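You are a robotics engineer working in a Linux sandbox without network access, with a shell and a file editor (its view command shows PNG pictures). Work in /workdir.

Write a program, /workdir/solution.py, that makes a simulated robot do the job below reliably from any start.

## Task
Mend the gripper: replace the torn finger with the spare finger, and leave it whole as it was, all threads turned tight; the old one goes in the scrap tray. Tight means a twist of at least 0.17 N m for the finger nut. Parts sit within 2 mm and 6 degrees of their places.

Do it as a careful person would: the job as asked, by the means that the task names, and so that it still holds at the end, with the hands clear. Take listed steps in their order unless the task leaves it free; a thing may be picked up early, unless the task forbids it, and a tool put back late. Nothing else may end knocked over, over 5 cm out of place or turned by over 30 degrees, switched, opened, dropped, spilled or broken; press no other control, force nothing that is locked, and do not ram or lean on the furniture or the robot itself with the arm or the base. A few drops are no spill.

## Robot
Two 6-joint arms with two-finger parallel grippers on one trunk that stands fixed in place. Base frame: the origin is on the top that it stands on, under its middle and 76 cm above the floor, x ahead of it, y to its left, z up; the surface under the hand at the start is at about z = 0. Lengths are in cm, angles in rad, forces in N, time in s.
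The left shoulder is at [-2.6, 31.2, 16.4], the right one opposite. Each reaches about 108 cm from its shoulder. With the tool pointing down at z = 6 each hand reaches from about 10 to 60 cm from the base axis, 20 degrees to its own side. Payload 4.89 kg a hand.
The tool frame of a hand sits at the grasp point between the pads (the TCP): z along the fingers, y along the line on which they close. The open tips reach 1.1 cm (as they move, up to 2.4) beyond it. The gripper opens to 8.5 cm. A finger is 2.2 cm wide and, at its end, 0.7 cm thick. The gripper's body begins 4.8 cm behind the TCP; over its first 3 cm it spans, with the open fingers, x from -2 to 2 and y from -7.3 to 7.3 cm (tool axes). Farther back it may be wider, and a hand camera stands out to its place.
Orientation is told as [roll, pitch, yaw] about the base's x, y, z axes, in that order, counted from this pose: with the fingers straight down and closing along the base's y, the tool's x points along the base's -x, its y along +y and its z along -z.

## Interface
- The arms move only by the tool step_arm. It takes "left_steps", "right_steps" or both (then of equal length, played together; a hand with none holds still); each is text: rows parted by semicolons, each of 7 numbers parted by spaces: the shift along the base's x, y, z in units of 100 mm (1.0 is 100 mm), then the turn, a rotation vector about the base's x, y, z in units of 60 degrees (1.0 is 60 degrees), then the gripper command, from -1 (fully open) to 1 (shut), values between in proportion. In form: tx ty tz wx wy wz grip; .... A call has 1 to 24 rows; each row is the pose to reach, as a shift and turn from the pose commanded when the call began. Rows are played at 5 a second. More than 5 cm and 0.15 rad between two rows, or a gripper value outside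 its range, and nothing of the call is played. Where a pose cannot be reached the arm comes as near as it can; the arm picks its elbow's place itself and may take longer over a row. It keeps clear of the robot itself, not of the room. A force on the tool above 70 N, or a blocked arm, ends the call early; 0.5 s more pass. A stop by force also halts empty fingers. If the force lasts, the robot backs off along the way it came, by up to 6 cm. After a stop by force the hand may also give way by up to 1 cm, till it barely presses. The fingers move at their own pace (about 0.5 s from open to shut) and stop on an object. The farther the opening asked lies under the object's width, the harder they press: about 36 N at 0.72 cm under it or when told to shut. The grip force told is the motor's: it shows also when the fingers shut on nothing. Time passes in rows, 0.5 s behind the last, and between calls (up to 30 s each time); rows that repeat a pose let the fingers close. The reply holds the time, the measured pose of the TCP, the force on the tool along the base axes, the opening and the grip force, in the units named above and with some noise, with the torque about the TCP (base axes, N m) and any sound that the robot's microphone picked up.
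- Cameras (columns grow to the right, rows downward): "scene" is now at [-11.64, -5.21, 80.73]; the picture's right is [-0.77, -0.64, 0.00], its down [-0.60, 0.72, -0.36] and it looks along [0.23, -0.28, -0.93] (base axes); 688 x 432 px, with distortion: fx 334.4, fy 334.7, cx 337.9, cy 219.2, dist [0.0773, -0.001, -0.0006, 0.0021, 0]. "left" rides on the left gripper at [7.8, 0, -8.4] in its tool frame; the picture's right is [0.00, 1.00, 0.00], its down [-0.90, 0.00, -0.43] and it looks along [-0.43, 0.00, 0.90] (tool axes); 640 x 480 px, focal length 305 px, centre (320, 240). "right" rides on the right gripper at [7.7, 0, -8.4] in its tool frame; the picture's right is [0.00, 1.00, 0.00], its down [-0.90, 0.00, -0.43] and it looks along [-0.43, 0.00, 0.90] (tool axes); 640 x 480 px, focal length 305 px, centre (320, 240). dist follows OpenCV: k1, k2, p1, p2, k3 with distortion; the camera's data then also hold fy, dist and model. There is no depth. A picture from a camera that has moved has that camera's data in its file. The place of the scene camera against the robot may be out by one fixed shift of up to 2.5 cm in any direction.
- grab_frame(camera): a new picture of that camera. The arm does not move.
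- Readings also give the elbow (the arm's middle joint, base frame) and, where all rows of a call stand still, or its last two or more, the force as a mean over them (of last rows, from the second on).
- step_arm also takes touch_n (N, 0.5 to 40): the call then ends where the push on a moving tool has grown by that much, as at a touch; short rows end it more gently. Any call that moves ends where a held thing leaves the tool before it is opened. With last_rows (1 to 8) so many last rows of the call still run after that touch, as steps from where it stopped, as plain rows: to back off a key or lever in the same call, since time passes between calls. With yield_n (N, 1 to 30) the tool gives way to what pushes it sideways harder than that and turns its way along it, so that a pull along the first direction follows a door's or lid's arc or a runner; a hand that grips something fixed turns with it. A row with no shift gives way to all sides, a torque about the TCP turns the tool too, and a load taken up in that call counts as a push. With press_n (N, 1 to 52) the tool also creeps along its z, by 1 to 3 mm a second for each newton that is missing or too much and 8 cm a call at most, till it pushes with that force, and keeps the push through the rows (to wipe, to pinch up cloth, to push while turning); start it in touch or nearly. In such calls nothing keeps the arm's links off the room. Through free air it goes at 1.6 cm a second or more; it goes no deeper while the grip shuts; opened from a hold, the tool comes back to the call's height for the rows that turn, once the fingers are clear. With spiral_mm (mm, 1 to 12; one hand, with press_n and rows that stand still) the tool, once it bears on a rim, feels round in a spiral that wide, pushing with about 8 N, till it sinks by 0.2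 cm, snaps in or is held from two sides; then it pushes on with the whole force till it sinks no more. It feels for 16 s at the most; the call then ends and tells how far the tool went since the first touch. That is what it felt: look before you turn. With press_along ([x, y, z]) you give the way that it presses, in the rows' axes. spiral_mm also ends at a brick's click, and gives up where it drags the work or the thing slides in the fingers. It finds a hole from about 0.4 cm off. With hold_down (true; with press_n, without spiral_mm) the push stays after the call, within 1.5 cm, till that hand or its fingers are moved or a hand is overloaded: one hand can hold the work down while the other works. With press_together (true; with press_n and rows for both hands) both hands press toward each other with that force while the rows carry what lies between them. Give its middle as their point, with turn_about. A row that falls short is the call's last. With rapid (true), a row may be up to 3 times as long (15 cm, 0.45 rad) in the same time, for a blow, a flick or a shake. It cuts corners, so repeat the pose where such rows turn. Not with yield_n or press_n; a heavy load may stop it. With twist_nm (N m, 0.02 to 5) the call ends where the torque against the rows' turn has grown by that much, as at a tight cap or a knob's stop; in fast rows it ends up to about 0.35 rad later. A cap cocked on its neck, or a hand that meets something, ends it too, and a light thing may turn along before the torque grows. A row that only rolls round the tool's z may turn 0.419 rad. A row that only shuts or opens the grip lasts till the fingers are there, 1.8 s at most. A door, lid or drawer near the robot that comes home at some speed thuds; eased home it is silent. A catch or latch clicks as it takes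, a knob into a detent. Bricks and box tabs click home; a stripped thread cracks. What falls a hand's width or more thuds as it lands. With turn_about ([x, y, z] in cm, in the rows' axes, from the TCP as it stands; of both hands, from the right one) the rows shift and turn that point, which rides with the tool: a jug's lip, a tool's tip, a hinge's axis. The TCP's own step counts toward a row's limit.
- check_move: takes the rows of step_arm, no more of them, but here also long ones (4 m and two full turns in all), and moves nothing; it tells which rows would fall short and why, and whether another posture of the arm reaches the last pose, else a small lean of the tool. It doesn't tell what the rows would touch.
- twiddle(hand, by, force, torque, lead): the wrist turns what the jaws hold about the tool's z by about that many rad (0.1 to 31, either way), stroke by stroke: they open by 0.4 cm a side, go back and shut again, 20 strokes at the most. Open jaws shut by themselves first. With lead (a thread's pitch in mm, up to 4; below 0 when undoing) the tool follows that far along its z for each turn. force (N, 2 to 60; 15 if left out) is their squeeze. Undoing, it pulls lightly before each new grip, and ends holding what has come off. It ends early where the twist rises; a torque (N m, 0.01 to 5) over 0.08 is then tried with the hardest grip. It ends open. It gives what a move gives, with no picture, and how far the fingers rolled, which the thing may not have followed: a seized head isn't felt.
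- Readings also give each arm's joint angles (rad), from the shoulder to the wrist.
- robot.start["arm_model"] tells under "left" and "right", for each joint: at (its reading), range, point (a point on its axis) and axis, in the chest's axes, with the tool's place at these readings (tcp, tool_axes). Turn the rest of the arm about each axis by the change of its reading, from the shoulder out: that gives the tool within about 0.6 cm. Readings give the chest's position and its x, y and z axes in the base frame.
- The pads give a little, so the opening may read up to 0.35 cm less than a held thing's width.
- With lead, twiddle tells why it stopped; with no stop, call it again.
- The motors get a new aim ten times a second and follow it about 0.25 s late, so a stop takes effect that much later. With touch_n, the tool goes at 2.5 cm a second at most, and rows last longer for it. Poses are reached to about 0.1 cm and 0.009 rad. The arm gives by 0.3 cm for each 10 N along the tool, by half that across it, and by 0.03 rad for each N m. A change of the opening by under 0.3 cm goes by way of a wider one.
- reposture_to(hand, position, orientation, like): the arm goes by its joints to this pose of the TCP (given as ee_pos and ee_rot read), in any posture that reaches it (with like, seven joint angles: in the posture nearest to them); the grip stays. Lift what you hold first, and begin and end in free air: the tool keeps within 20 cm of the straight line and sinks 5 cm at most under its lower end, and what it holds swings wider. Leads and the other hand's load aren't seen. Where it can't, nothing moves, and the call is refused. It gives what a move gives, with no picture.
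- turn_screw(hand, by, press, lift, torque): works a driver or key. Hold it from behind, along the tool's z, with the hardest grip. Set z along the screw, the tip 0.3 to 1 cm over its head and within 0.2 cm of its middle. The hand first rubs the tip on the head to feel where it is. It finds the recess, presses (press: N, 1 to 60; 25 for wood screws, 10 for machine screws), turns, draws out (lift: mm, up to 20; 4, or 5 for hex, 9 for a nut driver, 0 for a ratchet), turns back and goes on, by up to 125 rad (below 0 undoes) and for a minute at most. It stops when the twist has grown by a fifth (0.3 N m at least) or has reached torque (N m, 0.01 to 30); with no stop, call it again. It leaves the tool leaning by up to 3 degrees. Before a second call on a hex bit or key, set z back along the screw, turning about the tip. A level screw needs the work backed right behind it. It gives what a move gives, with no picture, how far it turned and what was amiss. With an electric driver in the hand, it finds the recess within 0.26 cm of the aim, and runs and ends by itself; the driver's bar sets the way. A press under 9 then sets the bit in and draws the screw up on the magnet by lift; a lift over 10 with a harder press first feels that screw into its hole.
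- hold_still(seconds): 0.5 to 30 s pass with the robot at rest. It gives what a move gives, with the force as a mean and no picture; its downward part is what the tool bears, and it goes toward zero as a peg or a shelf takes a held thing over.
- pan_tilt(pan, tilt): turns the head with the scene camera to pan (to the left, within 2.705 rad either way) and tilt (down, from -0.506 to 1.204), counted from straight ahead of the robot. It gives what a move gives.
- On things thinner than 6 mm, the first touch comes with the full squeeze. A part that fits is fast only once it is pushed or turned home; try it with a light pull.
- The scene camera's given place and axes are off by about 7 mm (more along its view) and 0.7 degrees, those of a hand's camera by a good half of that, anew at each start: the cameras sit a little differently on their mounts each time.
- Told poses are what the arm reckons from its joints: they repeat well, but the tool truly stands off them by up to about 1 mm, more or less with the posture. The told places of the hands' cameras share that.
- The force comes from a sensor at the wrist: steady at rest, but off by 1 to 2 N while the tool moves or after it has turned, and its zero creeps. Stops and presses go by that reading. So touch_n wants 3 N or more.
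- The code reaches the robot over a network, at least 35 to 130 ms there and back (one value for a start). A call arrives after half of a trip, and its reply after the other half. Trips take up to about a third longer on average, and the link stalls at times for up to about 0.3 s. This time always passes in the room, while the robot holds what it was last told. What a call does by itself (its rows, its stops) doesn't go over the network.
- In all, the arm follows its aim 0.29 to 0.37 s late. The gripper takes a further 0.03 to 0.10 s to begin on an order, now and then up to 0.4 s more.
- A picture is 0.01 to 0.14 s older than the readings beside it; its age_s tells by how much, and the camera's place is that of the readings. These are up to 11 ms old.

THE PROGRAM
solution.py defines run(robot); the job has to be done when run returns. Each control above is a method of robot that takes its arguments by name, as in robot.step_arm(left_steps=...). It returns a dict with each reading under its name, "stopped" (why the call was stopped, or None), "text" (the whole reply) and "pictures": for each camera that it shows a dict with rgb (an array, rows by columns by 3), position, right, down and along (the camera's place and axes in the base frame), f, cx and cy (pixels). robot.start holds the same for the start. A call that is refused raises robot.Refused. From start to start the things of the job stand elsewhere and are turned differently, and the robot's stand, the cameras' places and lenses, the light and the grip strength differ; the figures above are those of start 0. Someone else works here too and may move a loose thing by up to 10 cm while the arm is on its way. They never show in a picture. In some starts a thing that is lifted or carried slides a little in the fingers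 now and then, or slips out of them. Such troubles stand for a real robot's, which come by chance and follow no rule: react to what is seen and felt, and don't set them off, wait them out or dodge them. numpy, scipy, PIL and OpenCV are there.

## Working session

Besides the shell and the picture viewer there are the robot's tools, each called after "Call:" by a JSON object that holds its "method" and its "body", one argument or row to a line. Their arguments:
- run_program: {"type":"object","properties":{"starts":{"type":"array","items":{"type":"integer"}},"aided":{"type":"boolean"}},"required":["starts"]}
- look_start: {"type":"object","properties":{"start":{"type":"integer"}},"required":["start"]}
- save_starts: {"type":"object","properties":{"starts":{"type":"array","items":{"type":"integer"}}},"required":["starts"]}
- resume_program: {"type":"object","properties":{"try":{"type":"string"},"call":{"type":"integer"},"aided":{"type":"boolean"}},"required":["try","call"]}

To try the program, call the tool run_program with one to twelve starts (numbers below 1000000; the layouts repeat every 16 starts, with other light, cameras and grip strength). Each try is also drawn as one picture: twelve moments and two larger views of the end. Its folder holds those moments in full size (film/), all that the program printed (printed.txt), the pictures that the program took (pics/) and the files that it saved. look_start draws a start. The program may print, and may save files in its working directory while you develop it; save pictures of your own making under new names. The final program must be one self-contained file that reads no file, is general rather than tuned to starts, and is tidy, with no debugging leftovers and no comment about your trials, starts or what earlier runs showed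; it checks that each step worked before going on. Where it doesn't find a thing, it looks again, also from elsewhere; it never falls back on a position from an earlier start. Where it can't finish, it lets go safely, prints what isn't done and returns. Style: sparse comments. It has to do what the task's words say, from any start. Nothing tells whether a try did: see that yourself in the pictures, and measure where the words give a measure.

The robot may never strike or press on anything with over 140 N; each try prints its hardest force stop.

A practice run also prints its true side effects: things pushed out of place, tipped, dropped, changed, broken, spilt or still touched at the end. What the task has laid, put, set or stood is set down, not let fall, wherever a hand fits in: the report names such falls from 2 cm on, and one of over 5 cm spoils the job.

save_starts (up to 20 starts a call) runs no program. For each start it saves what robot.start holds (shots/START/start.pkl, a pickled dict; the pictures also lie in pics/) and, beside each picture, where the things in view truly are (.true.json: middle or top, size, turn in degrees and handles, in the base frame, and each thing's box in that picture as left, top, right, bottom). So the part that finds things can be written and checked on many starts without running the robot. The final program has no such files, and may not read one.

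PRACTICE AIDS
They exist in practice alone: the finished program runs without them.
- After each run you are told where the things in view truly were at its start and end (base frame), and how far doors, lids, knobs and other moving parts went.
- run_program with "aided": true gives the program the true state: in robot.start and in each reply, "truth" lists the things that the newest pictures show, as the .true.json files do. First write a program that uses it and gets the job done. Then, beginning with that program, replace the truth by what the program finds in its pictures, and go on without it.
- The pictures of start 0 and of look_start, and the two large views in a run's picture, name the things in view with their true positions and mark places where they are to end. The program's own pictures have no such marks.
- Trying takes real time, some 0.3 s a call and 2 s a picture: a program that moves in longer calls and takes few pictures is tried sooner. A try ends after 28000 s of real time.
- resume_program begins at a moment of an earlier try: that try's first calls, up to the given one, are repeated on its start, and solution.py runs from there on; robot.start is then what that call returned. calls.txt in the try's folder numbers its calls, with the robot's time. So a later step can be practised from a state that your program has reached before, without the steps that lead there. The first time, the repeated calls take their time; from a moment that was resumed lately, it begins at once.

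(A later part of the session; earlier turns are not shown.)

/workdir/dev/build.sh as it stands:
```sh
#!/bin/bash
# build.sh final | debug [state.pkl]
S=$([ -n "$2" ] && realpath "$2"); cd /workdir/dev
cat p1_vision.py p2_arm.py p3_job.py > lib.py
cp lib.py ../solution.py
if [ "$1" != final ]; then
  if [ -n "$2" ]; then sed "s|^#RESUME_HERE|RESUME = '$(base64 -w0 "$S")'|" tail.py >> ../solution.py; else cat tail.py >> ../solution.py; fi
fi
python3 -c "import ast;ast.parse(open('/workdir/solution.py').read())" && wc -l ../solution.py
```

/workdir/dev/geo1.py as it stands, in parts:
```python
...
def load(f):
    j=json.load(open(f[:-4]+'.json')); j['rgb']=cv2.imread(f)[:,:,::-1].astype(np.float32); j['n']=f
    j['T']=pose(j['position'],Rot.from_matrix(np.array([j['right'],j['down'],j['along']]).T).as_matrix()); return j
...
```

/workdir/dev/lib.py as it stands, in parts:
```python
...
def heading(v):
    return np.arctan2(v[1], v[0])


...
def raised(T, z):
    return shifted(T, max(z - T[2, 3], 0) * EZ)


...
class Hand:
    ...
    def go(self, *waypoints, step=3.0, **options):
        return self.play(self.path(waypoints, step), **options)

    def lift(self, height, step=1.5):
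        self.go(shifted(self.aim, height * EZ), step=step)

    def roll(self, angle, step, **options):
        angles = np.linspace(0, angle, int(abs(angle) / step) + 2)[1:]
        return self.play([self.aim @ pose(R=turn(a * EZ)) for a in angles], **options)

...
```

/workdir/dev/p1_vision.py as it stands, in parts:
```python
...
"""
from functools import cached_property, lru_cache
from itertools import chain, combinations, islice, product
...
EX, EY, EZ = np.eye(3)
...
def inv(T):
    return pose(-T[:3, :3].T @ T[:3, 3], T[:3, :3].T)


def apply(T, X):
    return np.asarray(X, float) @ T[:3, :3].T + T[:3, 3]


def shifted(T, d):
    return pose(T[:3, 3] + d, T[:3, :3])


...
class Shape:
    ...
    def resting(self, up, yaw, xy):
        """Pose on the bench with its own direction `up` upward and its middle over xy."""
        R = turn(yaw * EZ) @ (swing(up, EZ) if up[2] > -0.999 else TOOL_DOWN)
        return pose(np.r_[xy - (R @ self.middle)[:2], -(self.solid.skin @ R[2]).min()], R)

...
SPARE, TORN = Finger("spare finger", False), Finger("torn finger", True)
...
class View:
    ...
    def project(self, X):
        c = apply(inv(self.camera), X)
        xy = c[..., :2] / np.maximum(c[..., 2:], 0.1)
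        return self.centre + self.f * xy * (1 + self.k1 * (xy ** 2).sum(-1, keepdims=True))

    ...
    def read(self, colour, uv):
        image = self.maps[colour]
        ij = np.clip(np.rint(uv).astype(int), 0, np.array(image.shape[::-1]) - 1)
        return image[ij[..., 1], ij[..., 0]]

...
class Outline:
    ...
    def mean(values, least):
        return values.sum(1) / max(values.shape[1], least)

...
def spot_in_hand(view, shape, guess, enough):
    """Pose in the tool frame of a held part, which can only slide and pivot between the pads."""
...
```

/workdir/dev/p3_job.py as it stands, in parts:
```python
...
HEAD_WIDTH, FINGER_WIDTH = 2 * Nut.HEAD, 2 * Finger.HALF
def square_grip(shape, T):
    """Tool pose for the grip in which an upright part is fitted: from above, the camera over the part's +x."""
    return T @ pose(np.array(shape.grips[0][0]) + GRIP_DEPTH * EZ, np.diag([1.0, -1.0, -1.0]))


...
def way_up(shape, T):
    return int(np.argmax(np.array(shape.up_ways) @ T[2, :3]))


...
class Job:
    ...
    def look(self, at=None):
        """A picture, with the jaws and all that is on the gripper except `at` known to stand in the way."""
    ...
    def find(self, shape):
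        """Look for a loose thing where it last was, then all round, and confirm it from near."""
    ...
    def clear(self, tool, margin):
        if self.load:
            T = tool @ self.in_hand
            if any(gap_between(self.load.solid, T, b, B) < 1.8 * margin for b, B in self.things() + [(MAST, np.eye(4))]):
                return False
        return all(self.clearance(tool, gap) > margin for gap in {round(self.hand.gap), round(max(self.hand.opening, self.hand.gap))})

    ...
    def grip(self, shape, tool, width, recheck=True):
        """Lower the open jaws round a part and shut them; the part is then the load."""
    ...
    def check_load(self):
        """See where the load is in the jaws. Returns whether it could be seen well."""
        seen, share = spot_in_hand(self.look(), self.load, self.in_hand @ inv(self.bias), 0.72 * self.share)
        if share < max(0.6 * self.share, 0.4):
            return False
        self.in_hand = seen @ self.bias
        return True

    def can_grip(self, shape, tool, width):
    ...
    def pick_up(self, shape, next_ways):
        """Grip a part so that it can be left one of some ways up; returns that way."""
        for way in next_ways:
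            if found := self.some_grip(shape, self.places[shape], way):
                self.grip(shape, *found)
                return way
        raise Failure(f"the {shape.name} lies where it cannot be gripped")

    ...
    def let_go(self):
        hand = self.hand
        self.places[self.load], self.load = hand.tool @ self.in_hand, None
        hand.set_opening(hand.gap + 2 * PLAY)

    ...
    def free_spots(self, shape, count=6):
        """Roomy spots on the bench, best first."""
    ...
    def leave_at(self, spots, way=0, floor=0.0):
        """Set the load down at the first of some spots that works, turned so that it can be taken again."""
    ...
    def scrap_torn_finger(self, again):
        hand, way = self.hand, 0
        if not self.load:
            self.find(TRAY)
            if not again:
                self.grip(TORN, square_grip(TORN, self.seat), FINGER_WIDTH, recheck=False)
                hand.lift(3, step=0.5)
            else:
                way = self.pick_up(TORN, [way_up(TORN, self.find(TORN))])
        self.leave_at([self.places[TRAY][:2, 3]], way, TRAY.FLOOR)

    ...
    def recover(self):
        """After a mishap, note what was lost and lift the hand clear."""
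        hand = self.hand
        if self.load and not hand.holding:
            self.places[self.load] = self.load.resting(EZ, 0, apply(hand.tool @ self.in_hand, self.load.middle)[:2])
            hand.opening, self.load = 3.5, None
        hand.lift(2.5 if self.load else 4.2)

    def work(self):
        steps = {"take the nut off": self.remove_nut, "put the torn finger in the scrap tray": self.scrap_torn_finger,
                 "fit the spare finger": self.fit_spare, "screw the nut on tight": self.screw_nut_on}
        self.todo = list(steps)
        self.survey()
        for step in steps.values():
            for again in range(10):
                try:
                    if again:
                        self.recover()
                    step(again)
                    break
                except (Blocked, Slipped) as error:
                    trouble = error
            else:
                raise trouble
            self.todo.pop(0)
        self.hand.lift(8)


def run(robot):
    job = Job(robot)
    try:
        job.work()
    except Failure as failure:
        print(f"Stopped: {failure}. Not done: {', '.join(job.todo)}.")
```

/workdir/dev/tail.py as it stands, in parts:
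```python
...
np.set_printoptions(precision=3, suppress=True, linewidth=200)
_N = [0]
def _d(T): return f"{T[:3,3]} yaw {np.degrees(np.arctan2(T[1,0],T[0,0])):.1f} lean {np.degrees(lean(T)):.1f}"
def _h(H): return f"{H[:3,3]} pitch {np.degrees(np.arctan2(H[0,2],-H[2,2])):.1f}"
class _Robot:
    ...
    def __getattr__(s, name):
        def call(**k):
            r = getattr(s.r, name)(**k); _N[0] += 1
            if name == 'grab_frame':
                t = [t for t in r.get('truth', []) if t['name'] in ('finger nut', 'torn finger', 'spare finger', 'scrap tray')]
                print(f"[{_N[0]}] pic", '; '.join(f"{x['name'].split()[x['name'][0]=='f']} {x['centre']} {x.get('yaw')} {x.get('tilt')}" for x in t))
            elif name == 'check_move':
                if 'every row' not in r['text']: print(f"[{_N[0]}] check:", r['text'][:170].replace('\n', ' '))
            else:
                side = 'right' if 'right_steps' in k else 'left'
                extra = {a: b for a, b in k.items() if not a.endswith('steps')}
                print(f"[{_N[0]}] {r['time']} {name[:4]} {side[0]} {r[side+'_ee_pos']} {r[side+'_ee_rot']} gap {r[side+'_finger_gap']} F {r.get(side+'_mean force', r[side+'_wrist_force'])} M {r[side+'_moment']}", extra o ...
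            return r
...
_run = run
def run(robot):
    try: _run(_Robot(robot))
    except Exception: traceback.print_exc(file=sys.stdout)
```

```bash
cd /workdir; cut -c1-210 runs/014_start1/printed.txt | sed -n '16,125p' | sed 's/nut \[14.0, -4.9, 9.0\] -90.0 0; //; s/spare \[14.0, -15.1, 9.0\] -91.0 0; //; s/torn.*//'
```

```text
   refit nut 0.99 [  5.396 -13.061   1.083] -51 78
[119] 354.0 step l [4.74, -12.25, 2.73] [-0.004, 0.004, -0.892] gap 3.92 F [-0.1, 0.1, 0.0] M [-0.02, -0.02, 0.01] {'touch_n': 5} 
[120] 355.9 step l [4.74, -12.24, 2.73] [-0.004, 0.004, -0.892] gap 2.23 F [-0.25, 0.15, -0.11] M [-0.01, -0.05, 0.02]  
[121] pic nut [5.4, -13.1, 1.0] 56.0 78; 
   spot_in_hand (0.0s): [-2.717 -0.026  2.032] pitch 80.7 share 0.82 guess [-2.583  0.003  1.95 ] pitch 78.6
[126] check: left hand would fall short: row 1, 2, 3, 4 (row 1: the arm would meet the robot's body; short by 3.3 cm and 0.314 rad; no clear posture reaches the last pose from here; i
[127] check: left hand would fall short: row 1, 2, 3, 4, 6 (row 1: the arm would meet the robot's body; short by 0.4 cm and 0.052 rad; no clear posture reaches the last pose from here
[128] check: left hand would fall short: row 1, 2, 3, 4 (row 1: the arm would meet the robot's body; short by 1.8 cm and 0.157 rad; another posture of the arm reaches the last pose)
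== set_down
[130] 361.4 step l [13.06, -24.87, 5.62] [-0.002, 0.002, 0.393] gap 2.23 F [0.6, 0.3, -1.0] M [-0.06, 0.15, 0.03]  
[131] pic nut [14.1, -24.5, 3.9] 130.0 79; 
   spot_in_hand (0.0s): [-2.777 -0.026  2.103] pitch 80.6 share 0.89 guess [-2.717 -0.026  2.032] pitch 80.7
   check_load (0.1s): True in hand [-2.643  0.003  2.021] pitch 78.5 -> [ 15.498 -23.86    3.594] yaw 22.2 lean 78.4
[133] 363.0 step l [12.98, -24.85, 4.64] [-0.002, 0.002, 0.393] gap 2.23 F [0.8, -0.2, -0.7] M [-0.01, 0.2, 0.04]  
[134] 364.5 step l [12.98, -24.83, 3.9] [-0.002, 0.002, 0.393] gap 2.23 F [-0.3, -0.4, -0.3] M [0.05, -0.05, 0.01] {'touch_n': 3} 
[135] 367.4 step l [12.97, -24.86, 2.71] [-0.002, 0.002, 0.393] gap 2.23 F [0.1, -0.1, 0.8] M [0.03, 0.02, -0.01] {'touch_n': 3} stopped in row 11 (left hand): the force on the tool changed by as much as was as
[136] 369.3 step l [12.97, -24.86, 2.71] [-0.002, 0.002, 0.393] gap 3.83 F [0.22, 0.08, 0.14] M [0.0, 0.06, 0.0]  
[137] 370.8 step l [13.02, -24.9, 6.71] [0.0, 0.002, 0.393] gap 3.8 F [0.3, 0.1, -0.4] M [-0.01, 0.05, -0.02]  
== find nut
[139] 373.3 step l [15.72, -21.43, 15.07] [-0.005, 0.003, 1.044] gap 3.83 F [0.1, 0.2, -0.4] M [-0.03, 0.04, -0.01]  
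[140] pic nut [14.0, -24.5, 1.0] 129.0 79; 
   spot_part (0.1s): nut 0.88 [ 13.939 -24.488   1.056] 23 78 | 0.55 [ 13.147 -24.935   1.585] 0 0 | 0.54 [ 13.214 -24.729   1.603] -180 180
== pick_up nut
[141] check: left hand would fall short: row 3 (row 3: the arm would meet the robot's body; short by 0.5 cm and 0.035 rad; no clear posture reaches the last pose from here; it does wi
[142] check: left hand would fall short: row 9, 10 (row 9: joint 6 at its end (1 is at the shoulder); short by 0.5 cm and 2.164 rad; no clear posture reaches the last pose from here; 
== grip nut
[145] 376.5 step l [12.06, -25.29, 7.25] [0.004, -0.485, 0.396] gap 3.83 F [0.1, -1.9, -0.9] M [0.29, -0.02, 0.1]  
[146] pic nut [14.0, -24.5, 1.0] 129.0 79; 
   refit nut 0.96 [ 13.976 -24.489   1.057] 23 78
[147] 379.5 step l [12.13, -25.25, 3.01] [-0.002, -0.478, 0.393] gap 3.8 F [0.2, -0.1, 0.2] M [0.01, 0.04, 0.01] {'touch_n': 5} 
[148] 381.4 step l [12.13, -25.25, 3.03] [-0.002, -0.478, 0.393] gap 2.23 F [-0.43, -0.34, 1.02] M [0.0, 0.02, 0.0]  
[149] pic nut [14.0, -24.5, 1.0] 129.0 79; 
   spot_in_hand (0.0s): [-2.011 -0.005  3.726] pitch 49.2 share 0.76 guess [-2.099  0.001  3.673] pitch 51.0
== set_down
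[153] 386.4 step l [5.57, -21.12, 6.97] [0.002, 0.89, -0.784] gap 2.23 F [-0.4, 5.5, 1.7] M [-0.61, -0.28, 0.41]  
[154] pic nut [4.5, -20.0, 4.6] 101.0 0; 
   spot_in_hand (0.0s): [-2.312 -0.026  3.82 ] pitch 54.1 share 0.84 guess [-2.011 -0.005  3.726] pitch 49.2
   check_load (0.1s): True in hand [-2.394 -0.02   3.759] pitch 56.0 -> [  4.56  -20.13    2.744] yaw -45.1 lean 5.0
[156] 387.9 step l [5.77, -21.24, 6.11] [-0.009, 0.976, -0.792] gap 2.23 F [0.4, 5.8, 2.2] M [-0.64, -0.28, 0.52]  
[157] 389.2 step l [5.77, -21.26, 5.26] [-0.009, 0.976, -0.792] gap 2.23 F [-0.3, -0.2, -0.2] M [0.02, -0.01, -0.03] {'touch_n': 3} 
[158] 392.5 step l [5.76, -21.24, 3.86] [-0.009, 0.976, -0.792] gap 2.23 F [0.2, 0.1, 0.7] M [-0.01, -0.01, 0.04] {'touch_n': 3} stopped in row 13 (left hand): the force on the tool changed by as much as was as
[159] 394.4 step l [5.76, -21.24, 3.85] [-0.009, 0.976, -0.792] gap 3.83 F [0.11, 0.19, 0.23] M [0.0, -0.01, 0.03]  
[160] 395.9 step l [5.73, -21.22, 7.86] [-0.009, 0.974, -0.792] gap 3.83 F [-0.1, 0.6, -0.3] M [-0.03, 0.0, 0.03]  
== find nut
[162] 398.6 step l [7.64, -21.51, 15.03] [0.002, 0.002, -0.436] gap 3.83 F [-0.5, -3.6, -0.7] M [0.51, -0.04, -0.03]  
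[163] pic nut [4.4, -19.9, 1.6] 101.0 0; 
   spot_part (0.1s): nut 0.98 [  4.404 -19.897   1.642] -0 0 | 0.49 [  4.733 -20.246   1.611] -180 180 | 0.38 [  5.405 -20.279   1.001] -16 78
== grip nut
[166] 403.3 step l [4.44, -19.9, 7.62] [0.0, 0.0, 1.568] gap 3.83 F [0.0, -3.6, -2.0] M [0.46, 0.15, 0.01]  
[167] pic nut [4.4, -19.9, 1.6] 101.0 0; 
   refit nut 0.98 [  4.412 -19.941   1.65 ] -90 0
[168] 406.5 step l [4.43, -19.91, 3.44] [0.0, -0.002, 1.566] gap 3.83 F [-0.2, 0.1, -0.1] M [-0.01, -0.02, 0.02] {'touch_n': 5} 
[169] 408.4 step l [4.43, -19.91, 3.45] [0.0, 0.0, 1.566] gap 2.23 F [-0.07, 0.12, 0.32] M [-0.01, -0.06, 0.02]  
[170] pic nut [4.5, -19.9, 1.6] 101.0 0; 
   spot_in_hand (0.0s): [-0.06  -0.013  3.543] pitch -2.0 share 0.79 guess [0.036 0.002 3.415] pitch -0.1
== hover
[172] 411.2 step l [14.0, -17.02, 13.0] [0.0, -0.002, 1.566] gap 2.23 F [-0.4, -0.2, -0.4] M [0.01, -0.06, 0.01]  
[173] pic nut [14.0, -17.0, 11.1] 101.0 0; 
   spot_in_hand (0.0s): [-0.167 -0.014  3.635] pitch -1.4 share 0.85 guess [-0.06  -0.013  3.543] pitch -2.0
   check_load (0.1s): True in hand [-0.071  0.001  3.507] pitch 0.4 -> [ 14.    -16.942   9.493] yaw -90.3 lean 0.6
[174] 412.7 step l [13.94, -17.14, 12.13] [-0.003, 0.011, 1.566] gap 2.23 F [-0.4, 0.0, 0.1] M [0.0, -0.05, 0.03]  
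   line_up (0.0s): miss [-0.02  -0.005  0.021] aim [-0.  0.  0.]
[175] 414.9 step l [13.96, -17.11, 11.46] [-0.002, 0.011, 1.566] gap 2.23 F [0.0, 0.1, 0.0] M [-0.02, -0.02, 0.0] {'touch_n': 3} stopped in row 8 (left hand): the force on the tool changed by as much as was ask
nut at [ 13.966 -17.078   7.952]
[176] 419.4 step l [13.98, -17.08, 11.39] [0.005, 0.002, 2.847] gap 2.23 F [0.1, 2.8, 2.2] M [0.21, -0.34, -0.06] {'press_n': 3} 
nut at [ 13.914 -17.079   7.883]
[177] 421.1 step l [13.98, -17.08, 11.39] [0.005, 0.002, 2.847] gap 2.23 F [0.4, 0.6, -0.2] M [-0.02, 0.03, -0.01] {'touch_n': 5} stopped in row 5 (left hand): the force on the tool changed by as much as was as
[178] 488.5 twid l [13.96, -17.1, 11.17] [-0.004, -0.005, 2.503] gap 3.31 F [-0.16, 0.26, -0.25] M [-0.01, -0.02, -0.01] {'hand': 'left', 'by': 31, 'force': 15, 'torque': 0.26, 'lead': 1.0} 
[179] 562.2 twid l [13.97, -17.08, 11.06] [-0.002, 0.009, -0.085] gap 3.31 F [0.56, 0.15, -0.83] M [-0.11, 0.22, 0.03] {'hand': 'left', 'by': 31, 'force': 15, 'torque': 0.26, 'lead': 1.0} the twist at the wrist
[180] 564.1 step l [13.97, -17.08, 11.07] [-0.002, 0.009, -0.085] gap 2.23 F [0.6, 0.28, -0.48] M [-0.05, 0.23, 0.02]  
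[181] 565.2 step l [13.97, -17.08, 11.07] [-0.002, 0.009, -0.096] gap 2.23 F [0.4, -0.3, 0.2] M [-0.1, 0.04, -0.18] {'twist_nm': 0.22} stopped in row 3 (left hand): the torque grew by the amount asked; the comm
twist True
[182] 567.1 step l [13.97, -17.08, 11.07] [-0.002, 0.009, -0.085] gap 3.92 F [0.08, -0.18, 0.18] M [0.05, 0.02, 0.01]  
[183] 568.6 step l [13.95, -17.06, 15.01] [-0.002, 0.009, -0.085] gap 3.92 F [0.1, -0.4, 0.1] M [0.07, 0.01, -0.01]  
[185] 572.3 step l [14.02, -12.83, 15.19] [0.002, 0.003, 1.566] gap 3.92 F [0.5, -0.2, -0.5] M [-0.02, 0.16, 0.02]  
[186] pic nut [14.0, -17.1, 9.0] 74.0 0; 
   refit nut 0.90 [ 13.975 -17.091   8.981] -90 0
on stud True [[ -0.004   1.      0.     13.97 ]
 [ -1.     -0.004   0.    -17.103]
 [  0.      0.      1.      7.401]
 [  0.      0.      0.      1.   ]]
[187] 574.7 step l [13.99, -12.8, 23.21] [0.002, 0.002, 1.564] gap 3.92 F [0.8, -0.4, -0.6] M [0.01, 0.21, 0.02]  
```

View /workdir/runs/014_start1/film.png

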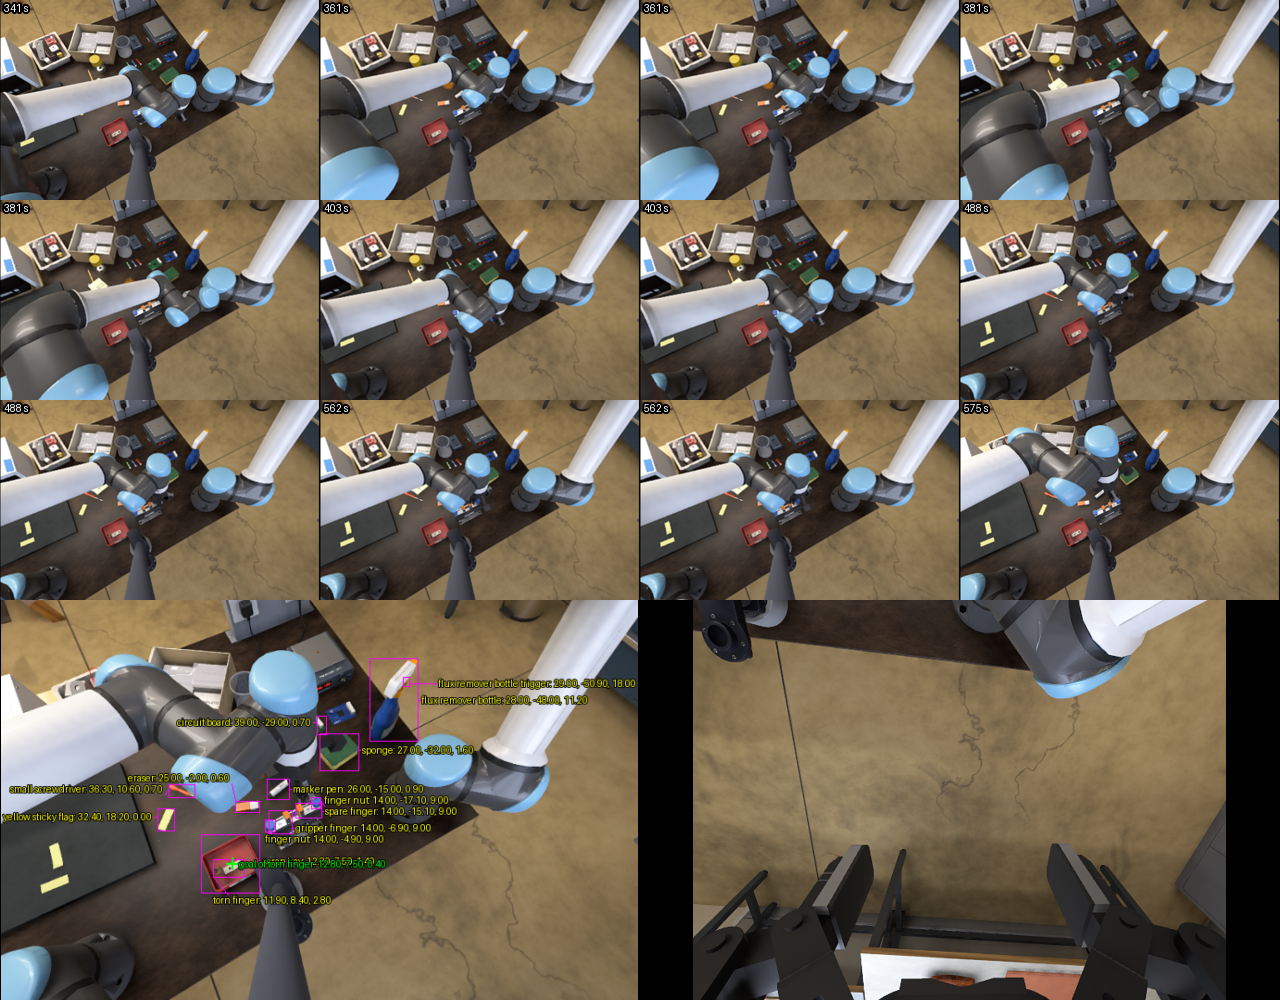

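```bash
cd /workdir && python3 - <<'E'
s=open('dev/p3_job.py').read()
def rep(a,b):
    global s
    assert s.count(a)==1,(s.count(a),a)
    s=s.replace(a,b)
rep("""        seen, share = spot_in_hand(self.look(), self.load, self.in_hand @ inv(self.bias), 0.72 * self.share)
        if share < max(0.6 * self.share, 0.4):
            return False
        self.in_hand = seen @ self.bias
        return True
""","""        view, expected = self.look(), self.in_hand @ inv(self.bias)
        seen, share = spot_in_hand(view, self.load, expected, 0.72 * self.share)
        if share < max(0.6 * self.share, 0.4):
            return False
        # Depth is seen poorly, so only a shift that shows in the picture counts as a slide.
        now, before = (view.project(apply(view.tool @ H, self.load.solid.skin)) for H in (seen, expected))
        if np.linalg.norm(now - before, axis=1).mean() > 0.9:
            self.in_hand = seen @ self.bias
        return True
""")
rep("""            if not again:
                self.grip(TORN, square_grip(TORN, self.seat), FINGER_WIDTH, recheck=False)
                hand.lift(3, step=0.5)
            else:
                way = self.pick_up(TORN, [way_up(TORN, self.find(TORN))])
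""","""            hint = self.places.get(TORN)
            if hint is not None and np.linalg.norm((hint - self.seat)[:2, 3]) < 3:
                self.places[TORN] = self.seat
                try:
                    self.grip(TORN, square_grip(TORN, self.seat), FINGER_WIDTH, recheck=False)
                except Blocked:
                    del self.places[TORN]
                    raise
                hand.lift(3, step=0.5)
            else:
                way = self.pick_up(TORN, [way_up(TORN, self.find(TORN))])
""")
rep("""            self.places[self.load] = self.load.resting(EZ, 0, apply(hand.tool @ self.in_hand, self.load.middle)[:2])
""","""            T = hand.tool @ self.in_hand
            self.places[self.load] = self.load.resting(EZ, heading(T[:3, 0]), apply(T, self.load.middle)[:2])
""")
rep("""        self.hand.lift(8)

""","""        self.hand.lift(8)

    def give_up(self):
        \"\"\"Set down whatever is held and lift the hand clear.\"\"\"
        hand = self.hand
        with suppress(Failure):
            self.recover()
            if self.load:
                self.leave_at(self.free_spots(self.load), way_up(self.load, hand.tool @ self.in_hand))
        with suppress(Failure):
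            if self.load and hand.holding:
                hand.go(shifted(hand.aim, -hand.aim[2, 3] * EZ), step=0.4, touch_n=4)
                self.let_go()
        with suppress(Failure):
            hand.go(raised(hand.aim, 20))

""")
rep("""    except Failure as failure:
        print(""","""    except Failure as failure:
        job.give_up()
        print(""")
open('dev/p3_job.py','w').write(s)
s=open('dev/p1_vision.py').read()
rep("from functools import","from contextlib import suppress\nfrom functools import")
open('dev/p1_vision.py','w').write(s)
s=open('dev/tail.py').read()
rep("""    try: _run(_Robot(robot))
    except Exception: traceback.print_exc(file=sys.stdout)
""","""    out, sys.stdout = sys.stdout, open('log.txt', 'w', buffering=1)
    try: _run(_Robot(robot))
    except Exception: traceback.print_exc(file=sys.stdout)
    finally: sys.stdout.close(); sys.stdout = out
    lines = open('log.txt').read().splitlines(); last = None
    for l in lines:
        if l.startswith('!!') and not l.startswith('!! travel') and l.split(': ', 1)[1] != last or l.startswith(('Stopped', 'Traceback')):
            print(l[:120]); last = l.split(': ', 1)[-1]
        elif l.startswith('[') and ' step ' in l: last = None
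""")
rep("""                t = [t for t in r.get('truth', []) if t['name'] in ('finger nut', 'torn finger', 'spare finger', 'scrap tray')]
                print(f"[{_N[0]}] pic", '; '.join(f"{x['name'].split()[x['name'][0]=='f']} {x['centre']} {x.get('yaw')} {x.get('tilt')}" for x in t))
""","""                t = [t for t in r.get('truth', []) if t['name'] in ('finger nut', 'torn finger', 'spare finger', 'scrap tray')]
                t = [f"{x['name'].split()[x['name'][0]=='f']} {x['centre']} {x.get('yaw')} {x.get('tilt')}" for x in t]
                print(f"[{_N[0]}] pic", '; '.join(x for x in t if x not in _SEEN)); _SEEN.update(t)
""")
rep("_N = [0]\n","_N = [0]; _SEEN = set()\n")
rep("""extra or '', r['stopped'] or '')""","""*extra.values(), (r['stopped'] or '').replace('the force on the tool changed by as much as was asked', 'TOUCH').split(';')[0], r.get('sound', ''))""")
rep("r['text'][:170].replace('\\n', ' ')","r['text'][27:170].replace('\\n', ' ')")
open('dev/tail.py','w').write(s)
E
dev/build.sh debug
```

```text
1382 ../solution.py
```

Call:
{"method": "run_program", "body": {
  "starts": [0,2,4,5,7,12],
  "aided": true
}}

```text
start 0: the program ran to its end; ended at 517 s after 137 calls; force stops 0; side effects: none; picture: runs/015_start0/film.png
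truly, at the start (base frame, cm): gripper finger middle [14.0, -12.0, 9.0], turned 90.0 degrees; spare finger middle [2.6, -27.1, 2.4], turned -158.0 degrees; finger nut middle [14.0, -9.9, 9.0], turned -90.0 degrees; finger nut middle [14.0, -22.1, 9.0], turned -90.0 degrees; torn finger middle [14.0, -20.1, 9.0], turned -90.0 degrees; scrap top [12.8, 2.5, 0.4], turned -90.0 degrees; flux remover bottle trigger middle [29.0, -55.9, 18.0], turned to -0.0 degrees (shut 0.0, open 20.0); flux remover bottle middle [28.0, -53.0, 11.2], turned 110.0 degrees; preheater dial middle [47.3, -50.5, 2.7], turned to 0.0 degrees (shut 0.0, open 180.0); yellow jar lid middle [51.1, -4.4, 8.5], turned -90.0 degrees; circuit board middle [39.0, -45.0, 0.7], turned -94.0 degrees; washer jar middle [51.1, -4.4, 4.8], turned -90.0 degrees; sticky note pad middle [41.0, 1.1, 0.9], turned -70.0 degrees; circuit board middle [39.0, -34.0, 0.7], turned -84.0 degrees; small screwdriver middle [36.3, 5.6, 0.7], turned -53.0 degrees; driver bit middle [42.9, 5.1, 0.3], turned -88.0 degrees
truly, at the end (base frame, cm): gripper finger middle [14.0, -12.0, 9.0], turned 90.0 degrees; spare finger middle [14.0, -20.1, 9.0], turned -91.0 degrees; finger nut middle [14.0, -9.9, 9.0], turned -90.0 degrees; finger nut middle [14.0, -22.1, 9.0], turned -67.0 degrees; torn finger middle [12.8, 2.5, 2.8], turned -90.0 degrees; scrap top [12.8, 2.5, 0.4], turned -90.0 degrees; marker pen middle [26.0, -20.0, 0.9], turned -78.0 degrees; eraser middle [25.0, -7.0, 0.6], turned -110.0 degrees; scrap tray middle [12.8, 2.5, 1.4], turned -90.0 degrees; sponge middle [27.0, -37.0, 1.6]; sticky note pad middle [41.0, 1.1, 0.9], turned -70.0 degrees; flux remover bottle middle [28.0, -53.0, 11.2], turned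 110.0 degrees; flux remover bottle trigger middle [29.0, -55.9, 18.0], turned to -0.0 degrees (shut 0.0, open 20.0); small screwdriver middle [36.3, 5.6, 0.7], turned -53.0 degrees; yellow sticky flag middle [32.4, 13.2, 0.0], turned 138.0 degrees; driver bit middle [42.9, 5.1, 0.3], turned -88.0 degrees
truly, parts that move: flux remover bottle trigger turns from 0 (shut) to 20 (open) degrees: -0 at the start, -0 to -0 on the way, -0 at the end; preheater dial turns from 0 (shut) to 180 (open) degrees: 0 at the start, 0 to 0 on the way, 0 at the end
!! set_down: Blocked the left arm stopped short (out of reach)

start 2: the program ran to its end; ended at 667 s after 353 calls; force stops 0; side effects: none; picture: runs/015_start2/film.png
truly, at the start (base frame, cm): gripper finger middle [14.0, -16.9, 9.0], turned 90.0 degrees; spare finger middle [8.3, -19.5, 2.4], turned -77.0 degrees; finger nut middle [14.0, -14.9, 9.0], turned -90.0 degrees; finger nut middle [14.0, -27.1, 9.0], turned -90.0 degrees; torn finger middle [14.0, -25.1, 9.0], turned -90.0 degrees; scrap top [12.8, -2.5, 0.4], turned -90.0 degrees; parts bag middle [65.6, -19.8, 5.6]; pen pot middle [55.0, -27.0, 4.9], turned -90.0 degrees; pulley pack middle [66.0, -20.5, 2.8], turned -123.0 degrees; charger plus contact middle [59.7, -35.0, 2.4], slid to -0.0 (shut 0.0, open 0.2); charger minus contact middle [54.7, -35.0, 2.4], slid to -0.0 (shut 0.0, open 0.2); cell charger middle [58.0, -35.0, 1.2], turned -90.0 degrees; yellow jar lid middle [51.2, -9.4, 8.5], turned -90.0 degrees; parts carton middle [65.2, -13.4, 4.6], turned -124.0 degrees; coupler pack middle [58.3, -15.4, 2.0], turned -124.0 degrees; parts bag middle [69.3, -10.7, 4.2]
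truly, at the end (base frame, cm): gripper finger middle [14.0, -16.9, 9.0], turned 90.0 degrees; spare finger middle [14.0, -25.1, 9.0], turned -90.0 degrees; finger nut middle [14.0, -14.9, 9.0], turned -90.0 degrees; finger nut middle [14.0, -27.1, 9.0], turned 33.0 degrees; torn finger middle [12.8, -2.7, 2.8], turned -90.0 degrees; scrap top [12.8, -2.5, 0.4], turned -90.0 degrees; scrap tray middle [12.8, -2.5, 1.4], turned -90.0 degrees; eraser middle [25.0, -12.0, 0.6], turned -110.0 degrees; yellow sticky flag middle [32.4, 8.2, 0.0], turned 138.0 degrees; small screwdriver middle [36.3, 0.6, 0.7], turned -53.0 degrees; marker pen middle [26.0, -25.0, 0.9], turned -78.0 degrees; sticky note pad middle [41.0, -3.9, 0.9], turned -70.0 degrees; driver bit middle [42.9, 0.2, 0.3], turned -88.0 degrees; washer jar middle [51.2, -9.4, 4.8], turned -90.0 degrees; steel washer middle [51.1, -9.5, 1.5], turned -30.0 degrees; steel washer middle [51.1, -9.5, 0.9], turned -70.0 degrees
truly, parts that move: charger plus contact slides from 0 (shut) to 2 (open) mm: -0 at the start, -0 to -0 on the way, -0 at the end; charger minus contact slides from 0 (shut) to 2 (open) mm: -0 at the start, -0 to -0 on the way, -0 at the end
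!! grip: Blocked the nut is no longer in its place
!! set_down: Blocked there is no clear way for the arm
!! set_down: Blocked there is no clear way for the arm
!! screw_nut_on: Blocked there is no clear way for the arm
!! find: Failure the nut was not found
Stopped: the nut was not found. Not done: screw the nut on tight.

start 4: the program ran to its end; ended at 353 s after 132 calls; force stops 0; side effects: none; picture: runs/015_start4/film.png
truly, at the start (base frame, cm): gripper finger middle [14.0, -12.0, 9.0], turned 90.0 degrees; finger nut middle [14.0, -9.9, 9.0], turned -90.0 degrees; finger nut middle [14.0, -22.1, 9.0], turned -90.0 degrees; torn finger middle [14.0, -20.1, 9.0], turned -90.0 degrees; scrap top [12.8, 2.5, 0.4], turned -90.0 degrees; yellow jar lid middle [51.1, -4.4, 8.5], turned -90.0 degrees; washer jar middle [51.1, -4.4, 4.8], turned -90.0 degrees; sticky note pad middle [41.0, 1.1, 0.9], turned -70.0 degrees; steel washer middle [51.1, -4.5, 1.5], turned -30.0 degrees; flux remover bottle middle [28.0, -53.0, 11.2], turned 110.0 degrees; yellow pencil middle [46.4, 2.4, 0.4], turned -92.0 degrees; driver bit middle [42.9, 5.1, 0.3], turned -88.0 degrees; small screwdriver middle [36.3, 5.6, 0.7], turned -53.0 degrees; preheater dial middle [47.3, -50.5, 2.7], turned to 0.0 degrees (shut 0.0, open 180.0); steel washer middle [51.1, -4.5, 0.9], turned -70.0 degrees; eraser middle [25.0, -7.0, 0.6], turned -110.0 degrees
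truly, at the end (base frame, cm): gripper finger middle [14.0, -12.0, 9.0], turned 90.0 degrees; spare finger middle [14.0, -20.0, 9.0], turned -90.0 degrees; finger nut middle [14.0, -9.9, 9.0], turned -90.0 degrees; finger nut middle [14.9, -27.9, 1.0], turned -71.0 degrees; torn finger middle [12.8, 2.5, 2.8], turned -89.0 degrees; scrap top [12.8, 2.5, 0.4], turned -90.0 degrees; sponge middle [27.0, -37.0, 1.6]; marker pen middle [26.0, -20.0, 0.9], turned -78.0 degrees; flux remover bottle middle [28.0, -53.0, 11.2], turned 110.0 degrees; eraser middle [25.0, -7.0, 0.6], turned -110.0 degrees; circuit board middle [39.0, -34.0, 0.7], turned -84.0 degrees; scrap tray middle [12.8, 2.5, 1.4], turned -90.0 degrees
truly, parts that move: preheater dial turns from 0 (shut) to 180 (open) degrees: 0 at the start, 0 to 0 on the way, 0 at the end
!! fit_spare: Blocked the spare finger does not go onto the stud
!! fit_spare: Blocked the spare finger does not go onto the stud
!! grip: Blocked the nut is no longer in its place
!! pick_up: Failure the nut lies where it cannot be gripped
Stopped: the nut lies where it cannot be gripped. Not done: screw the nut on tight.

start 5: the program ran to its end; ended at 32 s after 20 calls; force stops 0; side effects: none; picture: runs/015_start5/film.png
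truly, at the start (base frame, cm): gripper finger middle [14.0, -6.9, 9.0], turned 90.0 degrees; spare finger middle [4.7, -13.3, 2.4], turned 27.0 degrees; finger nut middle [14.0, -4.9, 9.0], turned -90.0 degrees; finger nut middle [14.0, -17.1, 9.0], turned -90.0 degrees; torn finger middle [14.0, -15.1, 9.0], turned -90.0 degrees; scrap top [12.8, 7.5, 0.4], turned -90.0 degrees; yellow jar lid middle [51.2, 0.6, 8.5], turned -90.0 degrees; washer jar middle [51.2, 0.6, 4.8], turned -90.0 degrees; preheater dial middle [47.3, -45.5, 2.7], turned to 0.0 degrees (shut 0.0, open 180.0); flux remover bottle middle [28.0, -48.0, 11.2], turned 110.0 degrees; sticky note pad middle [41.0, 6.1, 0.9], turned -70.0 degrees; aa battery middle [45.0, -14.8, 0.7], turned 0.0 degrees; steel washer middle [51.1, 0.5, 1.5], turned -30.0 degrees; pen pot middle [55.0, -17.0, 4.9], turned -90.0 degrees; aa battery middle [44.6, -18.2, 0.7], turned 5.0 degrees; eraser middle [25.0, -2.0, 0.6], turned -110.0 degrees
truly, at the end (base frame, cm): gripper finger middle [14.0, -6.9, 9.0], turned 90.0 degrees; spare finger middle [4.7, -13.3, 2.4], turned 27.0 degrees; finger nut middle [14.0, -4.9, 9.0], turned -90.0 degrees; finger nut middle [14.0, -17.1, 9.0], turned -90.0 degrees; torn finger middle [14.0, -15.1, 9.0], turned -90.0 degrees; scrap top [12.8, 7.5, 0.4], turned -90.0 degrees; marker pen middle [26.0, -15.0, 0.9], turned -78.0 degrees; eraser middle [25.0, -2.0, 0.6], turned -110.0 degrees; scrap tray middle [12.8, 7.5, 1.4], turned -90.0 degrees; sponge middle [27.0, -32.0, 1.6]; aa battery middle [45.0, -14.8, 0.7], turned 0.0 degrees; aa battery middle [44.6, -18.2, 0.7], turned 5.0 degrees; sticky note pad middle [41.0, 6.1, 0.9], turned -70.0 degrees; aa battery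 middle [44.3, -21.2, 0.7], turned 10.0 degrees; circuit board middle [39.0, -29.0, 0.7], turned -84.0 degrees; yellow sticky flag middle [32.4, 18.2, 0.0], turned 138.0 degrees
truly, parts that move: preheater dial turns from 0 (shut) to 180 (open) degrees: 0 at the start, 0 to 0 on the way, 0 at the end
!! survey: Failure neither finger looks torn
Stopped: neither finger looks torn. Not done: take the nut off, put the torn finger in the scrap tray, fit the spare fin

start 7: the program ran to its end; ended at 383 s after 240 calls; force stops 0; side effects: none; picture: runs/015_start7/film.png
truly, at the start (base frame, cm): gripper finger middle [14.0, -6.9, 9.0], turned 90.0 degrees; spare finger middle [17.2, -21.0, 2.4], turned 14.0 degrees; finger nut middle [14.0, -4.9, 9.0], turned -90.0 degrees; finger nut middle [14.0, -17.1, 9.0], turned -90.0 degrees; torn finger middle [14.0, -15.1, 9.0], turned -90.0 degrees; scrap top [12.8, 7.5, 0.4], turned -90.0 degrees; yellow jar lid middle [51.2, 0.6, 8.5], turned -90.0 degrees; washer jar middle [51.2, 0.6, 4.8], turned -90.0 degrees; parts bag middle [65.6, -9.8, 5.6]; coupler pack middle [58.3, -5.4, 2.0], turned -124.0 degrees; parts carton middle [65.2, -3.4, 4.6], turned -124.0 degrees; parts bag middle [69.3, -0.7, 4.2]; steel washer middle [51.1, 0.5, 1.5], turned -30.0 degrees; belt pack middle [64.1, 3.3, 2.0], turned -123.0 degrees; pen pot middle [55.0, -17.0, 4.9], turned -90.0 degrees; pulley pack middle [66.0, -10.5, 2.8], turned -123.0 degrees
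truly, at the end (base frame, cm): gripper finger middle [14.0, -6.9, 9.0], turned 90.0 degrees; spare finger middle [15.0, -29.0, 2.4], turned 22.0 degrees; finger nut middle [14.0, -4.9, 9.0], turned -90.0 degrees; finger nut middle [8.4, -23.5, 1.6], turned 82.0 degrees; torn finger middle [12.8, 7.5, 2.8], turned -89.0 degrees; scrap top [12.8, 7.5, 0.4], turned -90.0 degrees; sponge middle [27.0, -32.0, 1.6]; marker pen middle [26.0, -15.0, 0.9], turned -78.0 degrees; circuit board middle [39.0, -29.0, 0.7], turned -84.0 degrees; eraser middle [25.0, -2.0, 0.6], turned -110.0 degrees; aa battery middle [44.3, -21.2, 0.7], turned 10.0 degrees; aa battery middle [44.6, -18.2, 0.7], turned 5.0 degrees; aa battery middle [45.0, -14.8, 0.7], turned 0.0 degrees; scrap tray middle [12.8, 7.5, 1.4], turned -90.0 degrees
truly, parts that move: preheater dial turns from 0 (shut) to 180 (open) degrees: 0 at the start, 0 to 0 on the way, 0 at the end
!! hover: Blocked there is no clear way for the arm
!! hover: Blocked there is no clear way for the arm
!! hover: Blocked there is no clear way for the arm
!! hover: Blocked there is no clear way for the arm
!! hover: Blocked there is no clear way for the arm
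!! hover: Blocked there is no clear way for the arm
!! hover: Blocked there is no clear way for the arm
!! hover: Blocked there is no clear way for the arm
!! hover: Blocked there is no clear way for the arm
!! hover: Blocked there is no clear way for the arm
Stopped: there is no clear way for the arm. Not done: fit the spare finger, screw the nut on tight.

start 12: the program ran to its end; ended at 386 s after 296 calls; force stops 0; side effects: none; picture: runs/015_start12/film.png
truly, at the start (base frame, cm): gripper finger middle [14.0, -6.9, 9.0], turned 90.0 degrees; spare finger middle [-1.3, -14.4, 2.4], turned 158.0 degrees; finger nut middle [14.0, -4.9, 9.0], turned -90.0 degrees; finger nut middle [14.0, -17.1, 9.0], turned -90.0 degrees; torn finger middle [14.0, -15.1, 9.0], turned -90.0 degrees; scrap top [12.8, 7.5, 0.4], turned -90.0 degrees; yellow jar lid middle [51.2, 0.6, 8.5], turned -90.0 degrees; washer jar middle [51.2, 0.6, 4.8], turned -90.0 degrees; pen pot middle [55.0, -17.0, 4.9], turned -90.0 degrees; flux remover bottle middle [28.0, -48.0, 11.2], turned 110.0 degrees; aa battery middle [45.0, -14.8, 0.7], turned 0.0 degrees; steel washer middle [51.1, 0.5, 1.5], turned -30.0 degrees; coupler pack middle [58.3, -5.4, 2.0], turned -124.0 degrees; steel washer middle [51.1, 0.6, 1.2], turned -50.0 degrees; parts bag middle [65.6, -9.8, 5.6]; steel washer middle [51.1, 0.5, 0.9], turned -70.0 degrees
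truly, at the end (base frame, cm): gripper finger middle [14.0, -6.9, 9.0], turned 90.0 degrees; spare finger middle [4.9, -21.0, 2.4], turned -180.0 degrees; finger nut middle [11.6, -24.1, 1.6], turned 92.0 degrees; torn finger middle [12.8, 7.5, 2.8], turned -91.0 degrees; scrap top [12.8, 7.5, 0.4], turned -90.0 degrees; sponge middle [27.0, -32.0, 1.6]; scrap tray middle [12.8, 7.5, 1.4], turned -90.0 degrees; eraser middle [25.0, -2.0, 0.6], turned -110.0 degrees; flux remover bottle middle [28.0, -48.0, 11.2], turned 110.0 degrees; flux remover bottle trigger middle [29.0, -50.9, 18.0], turned to -0.0 degrees (shut 0.0, open 20.0); circuit board middle [39.0, -29.0, 0.7], turned -84.0 degrees
truly, parts that move: flux remover bottle trigger turns from 0 (shut) to 20 (open) degrees: -0 at the start, -0 to -0 on the way, -0 at the end
!! grip: Blocked there is no clear way for the arm
!! grip: Blocked there is no clear way for the arm
!! grip: Blocked there is no clear way for the arm
!! grip: Blocked there is no clear way for the arm
!! grip: Blocked there is no clear way for the arm
!! grip: Blocked there is no clear way for the arm
!! grip: Blocked there is no clear way for the arm
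!! grip: Blocked there is no clear way for the arm
!! grip: Blocked there is no clear way for the arm
!! grip: Blocked there is no clear way for the arm
Stopped: there is no clear way for the arm. Not done: fit the spare finger, screw the nut on tight.
```

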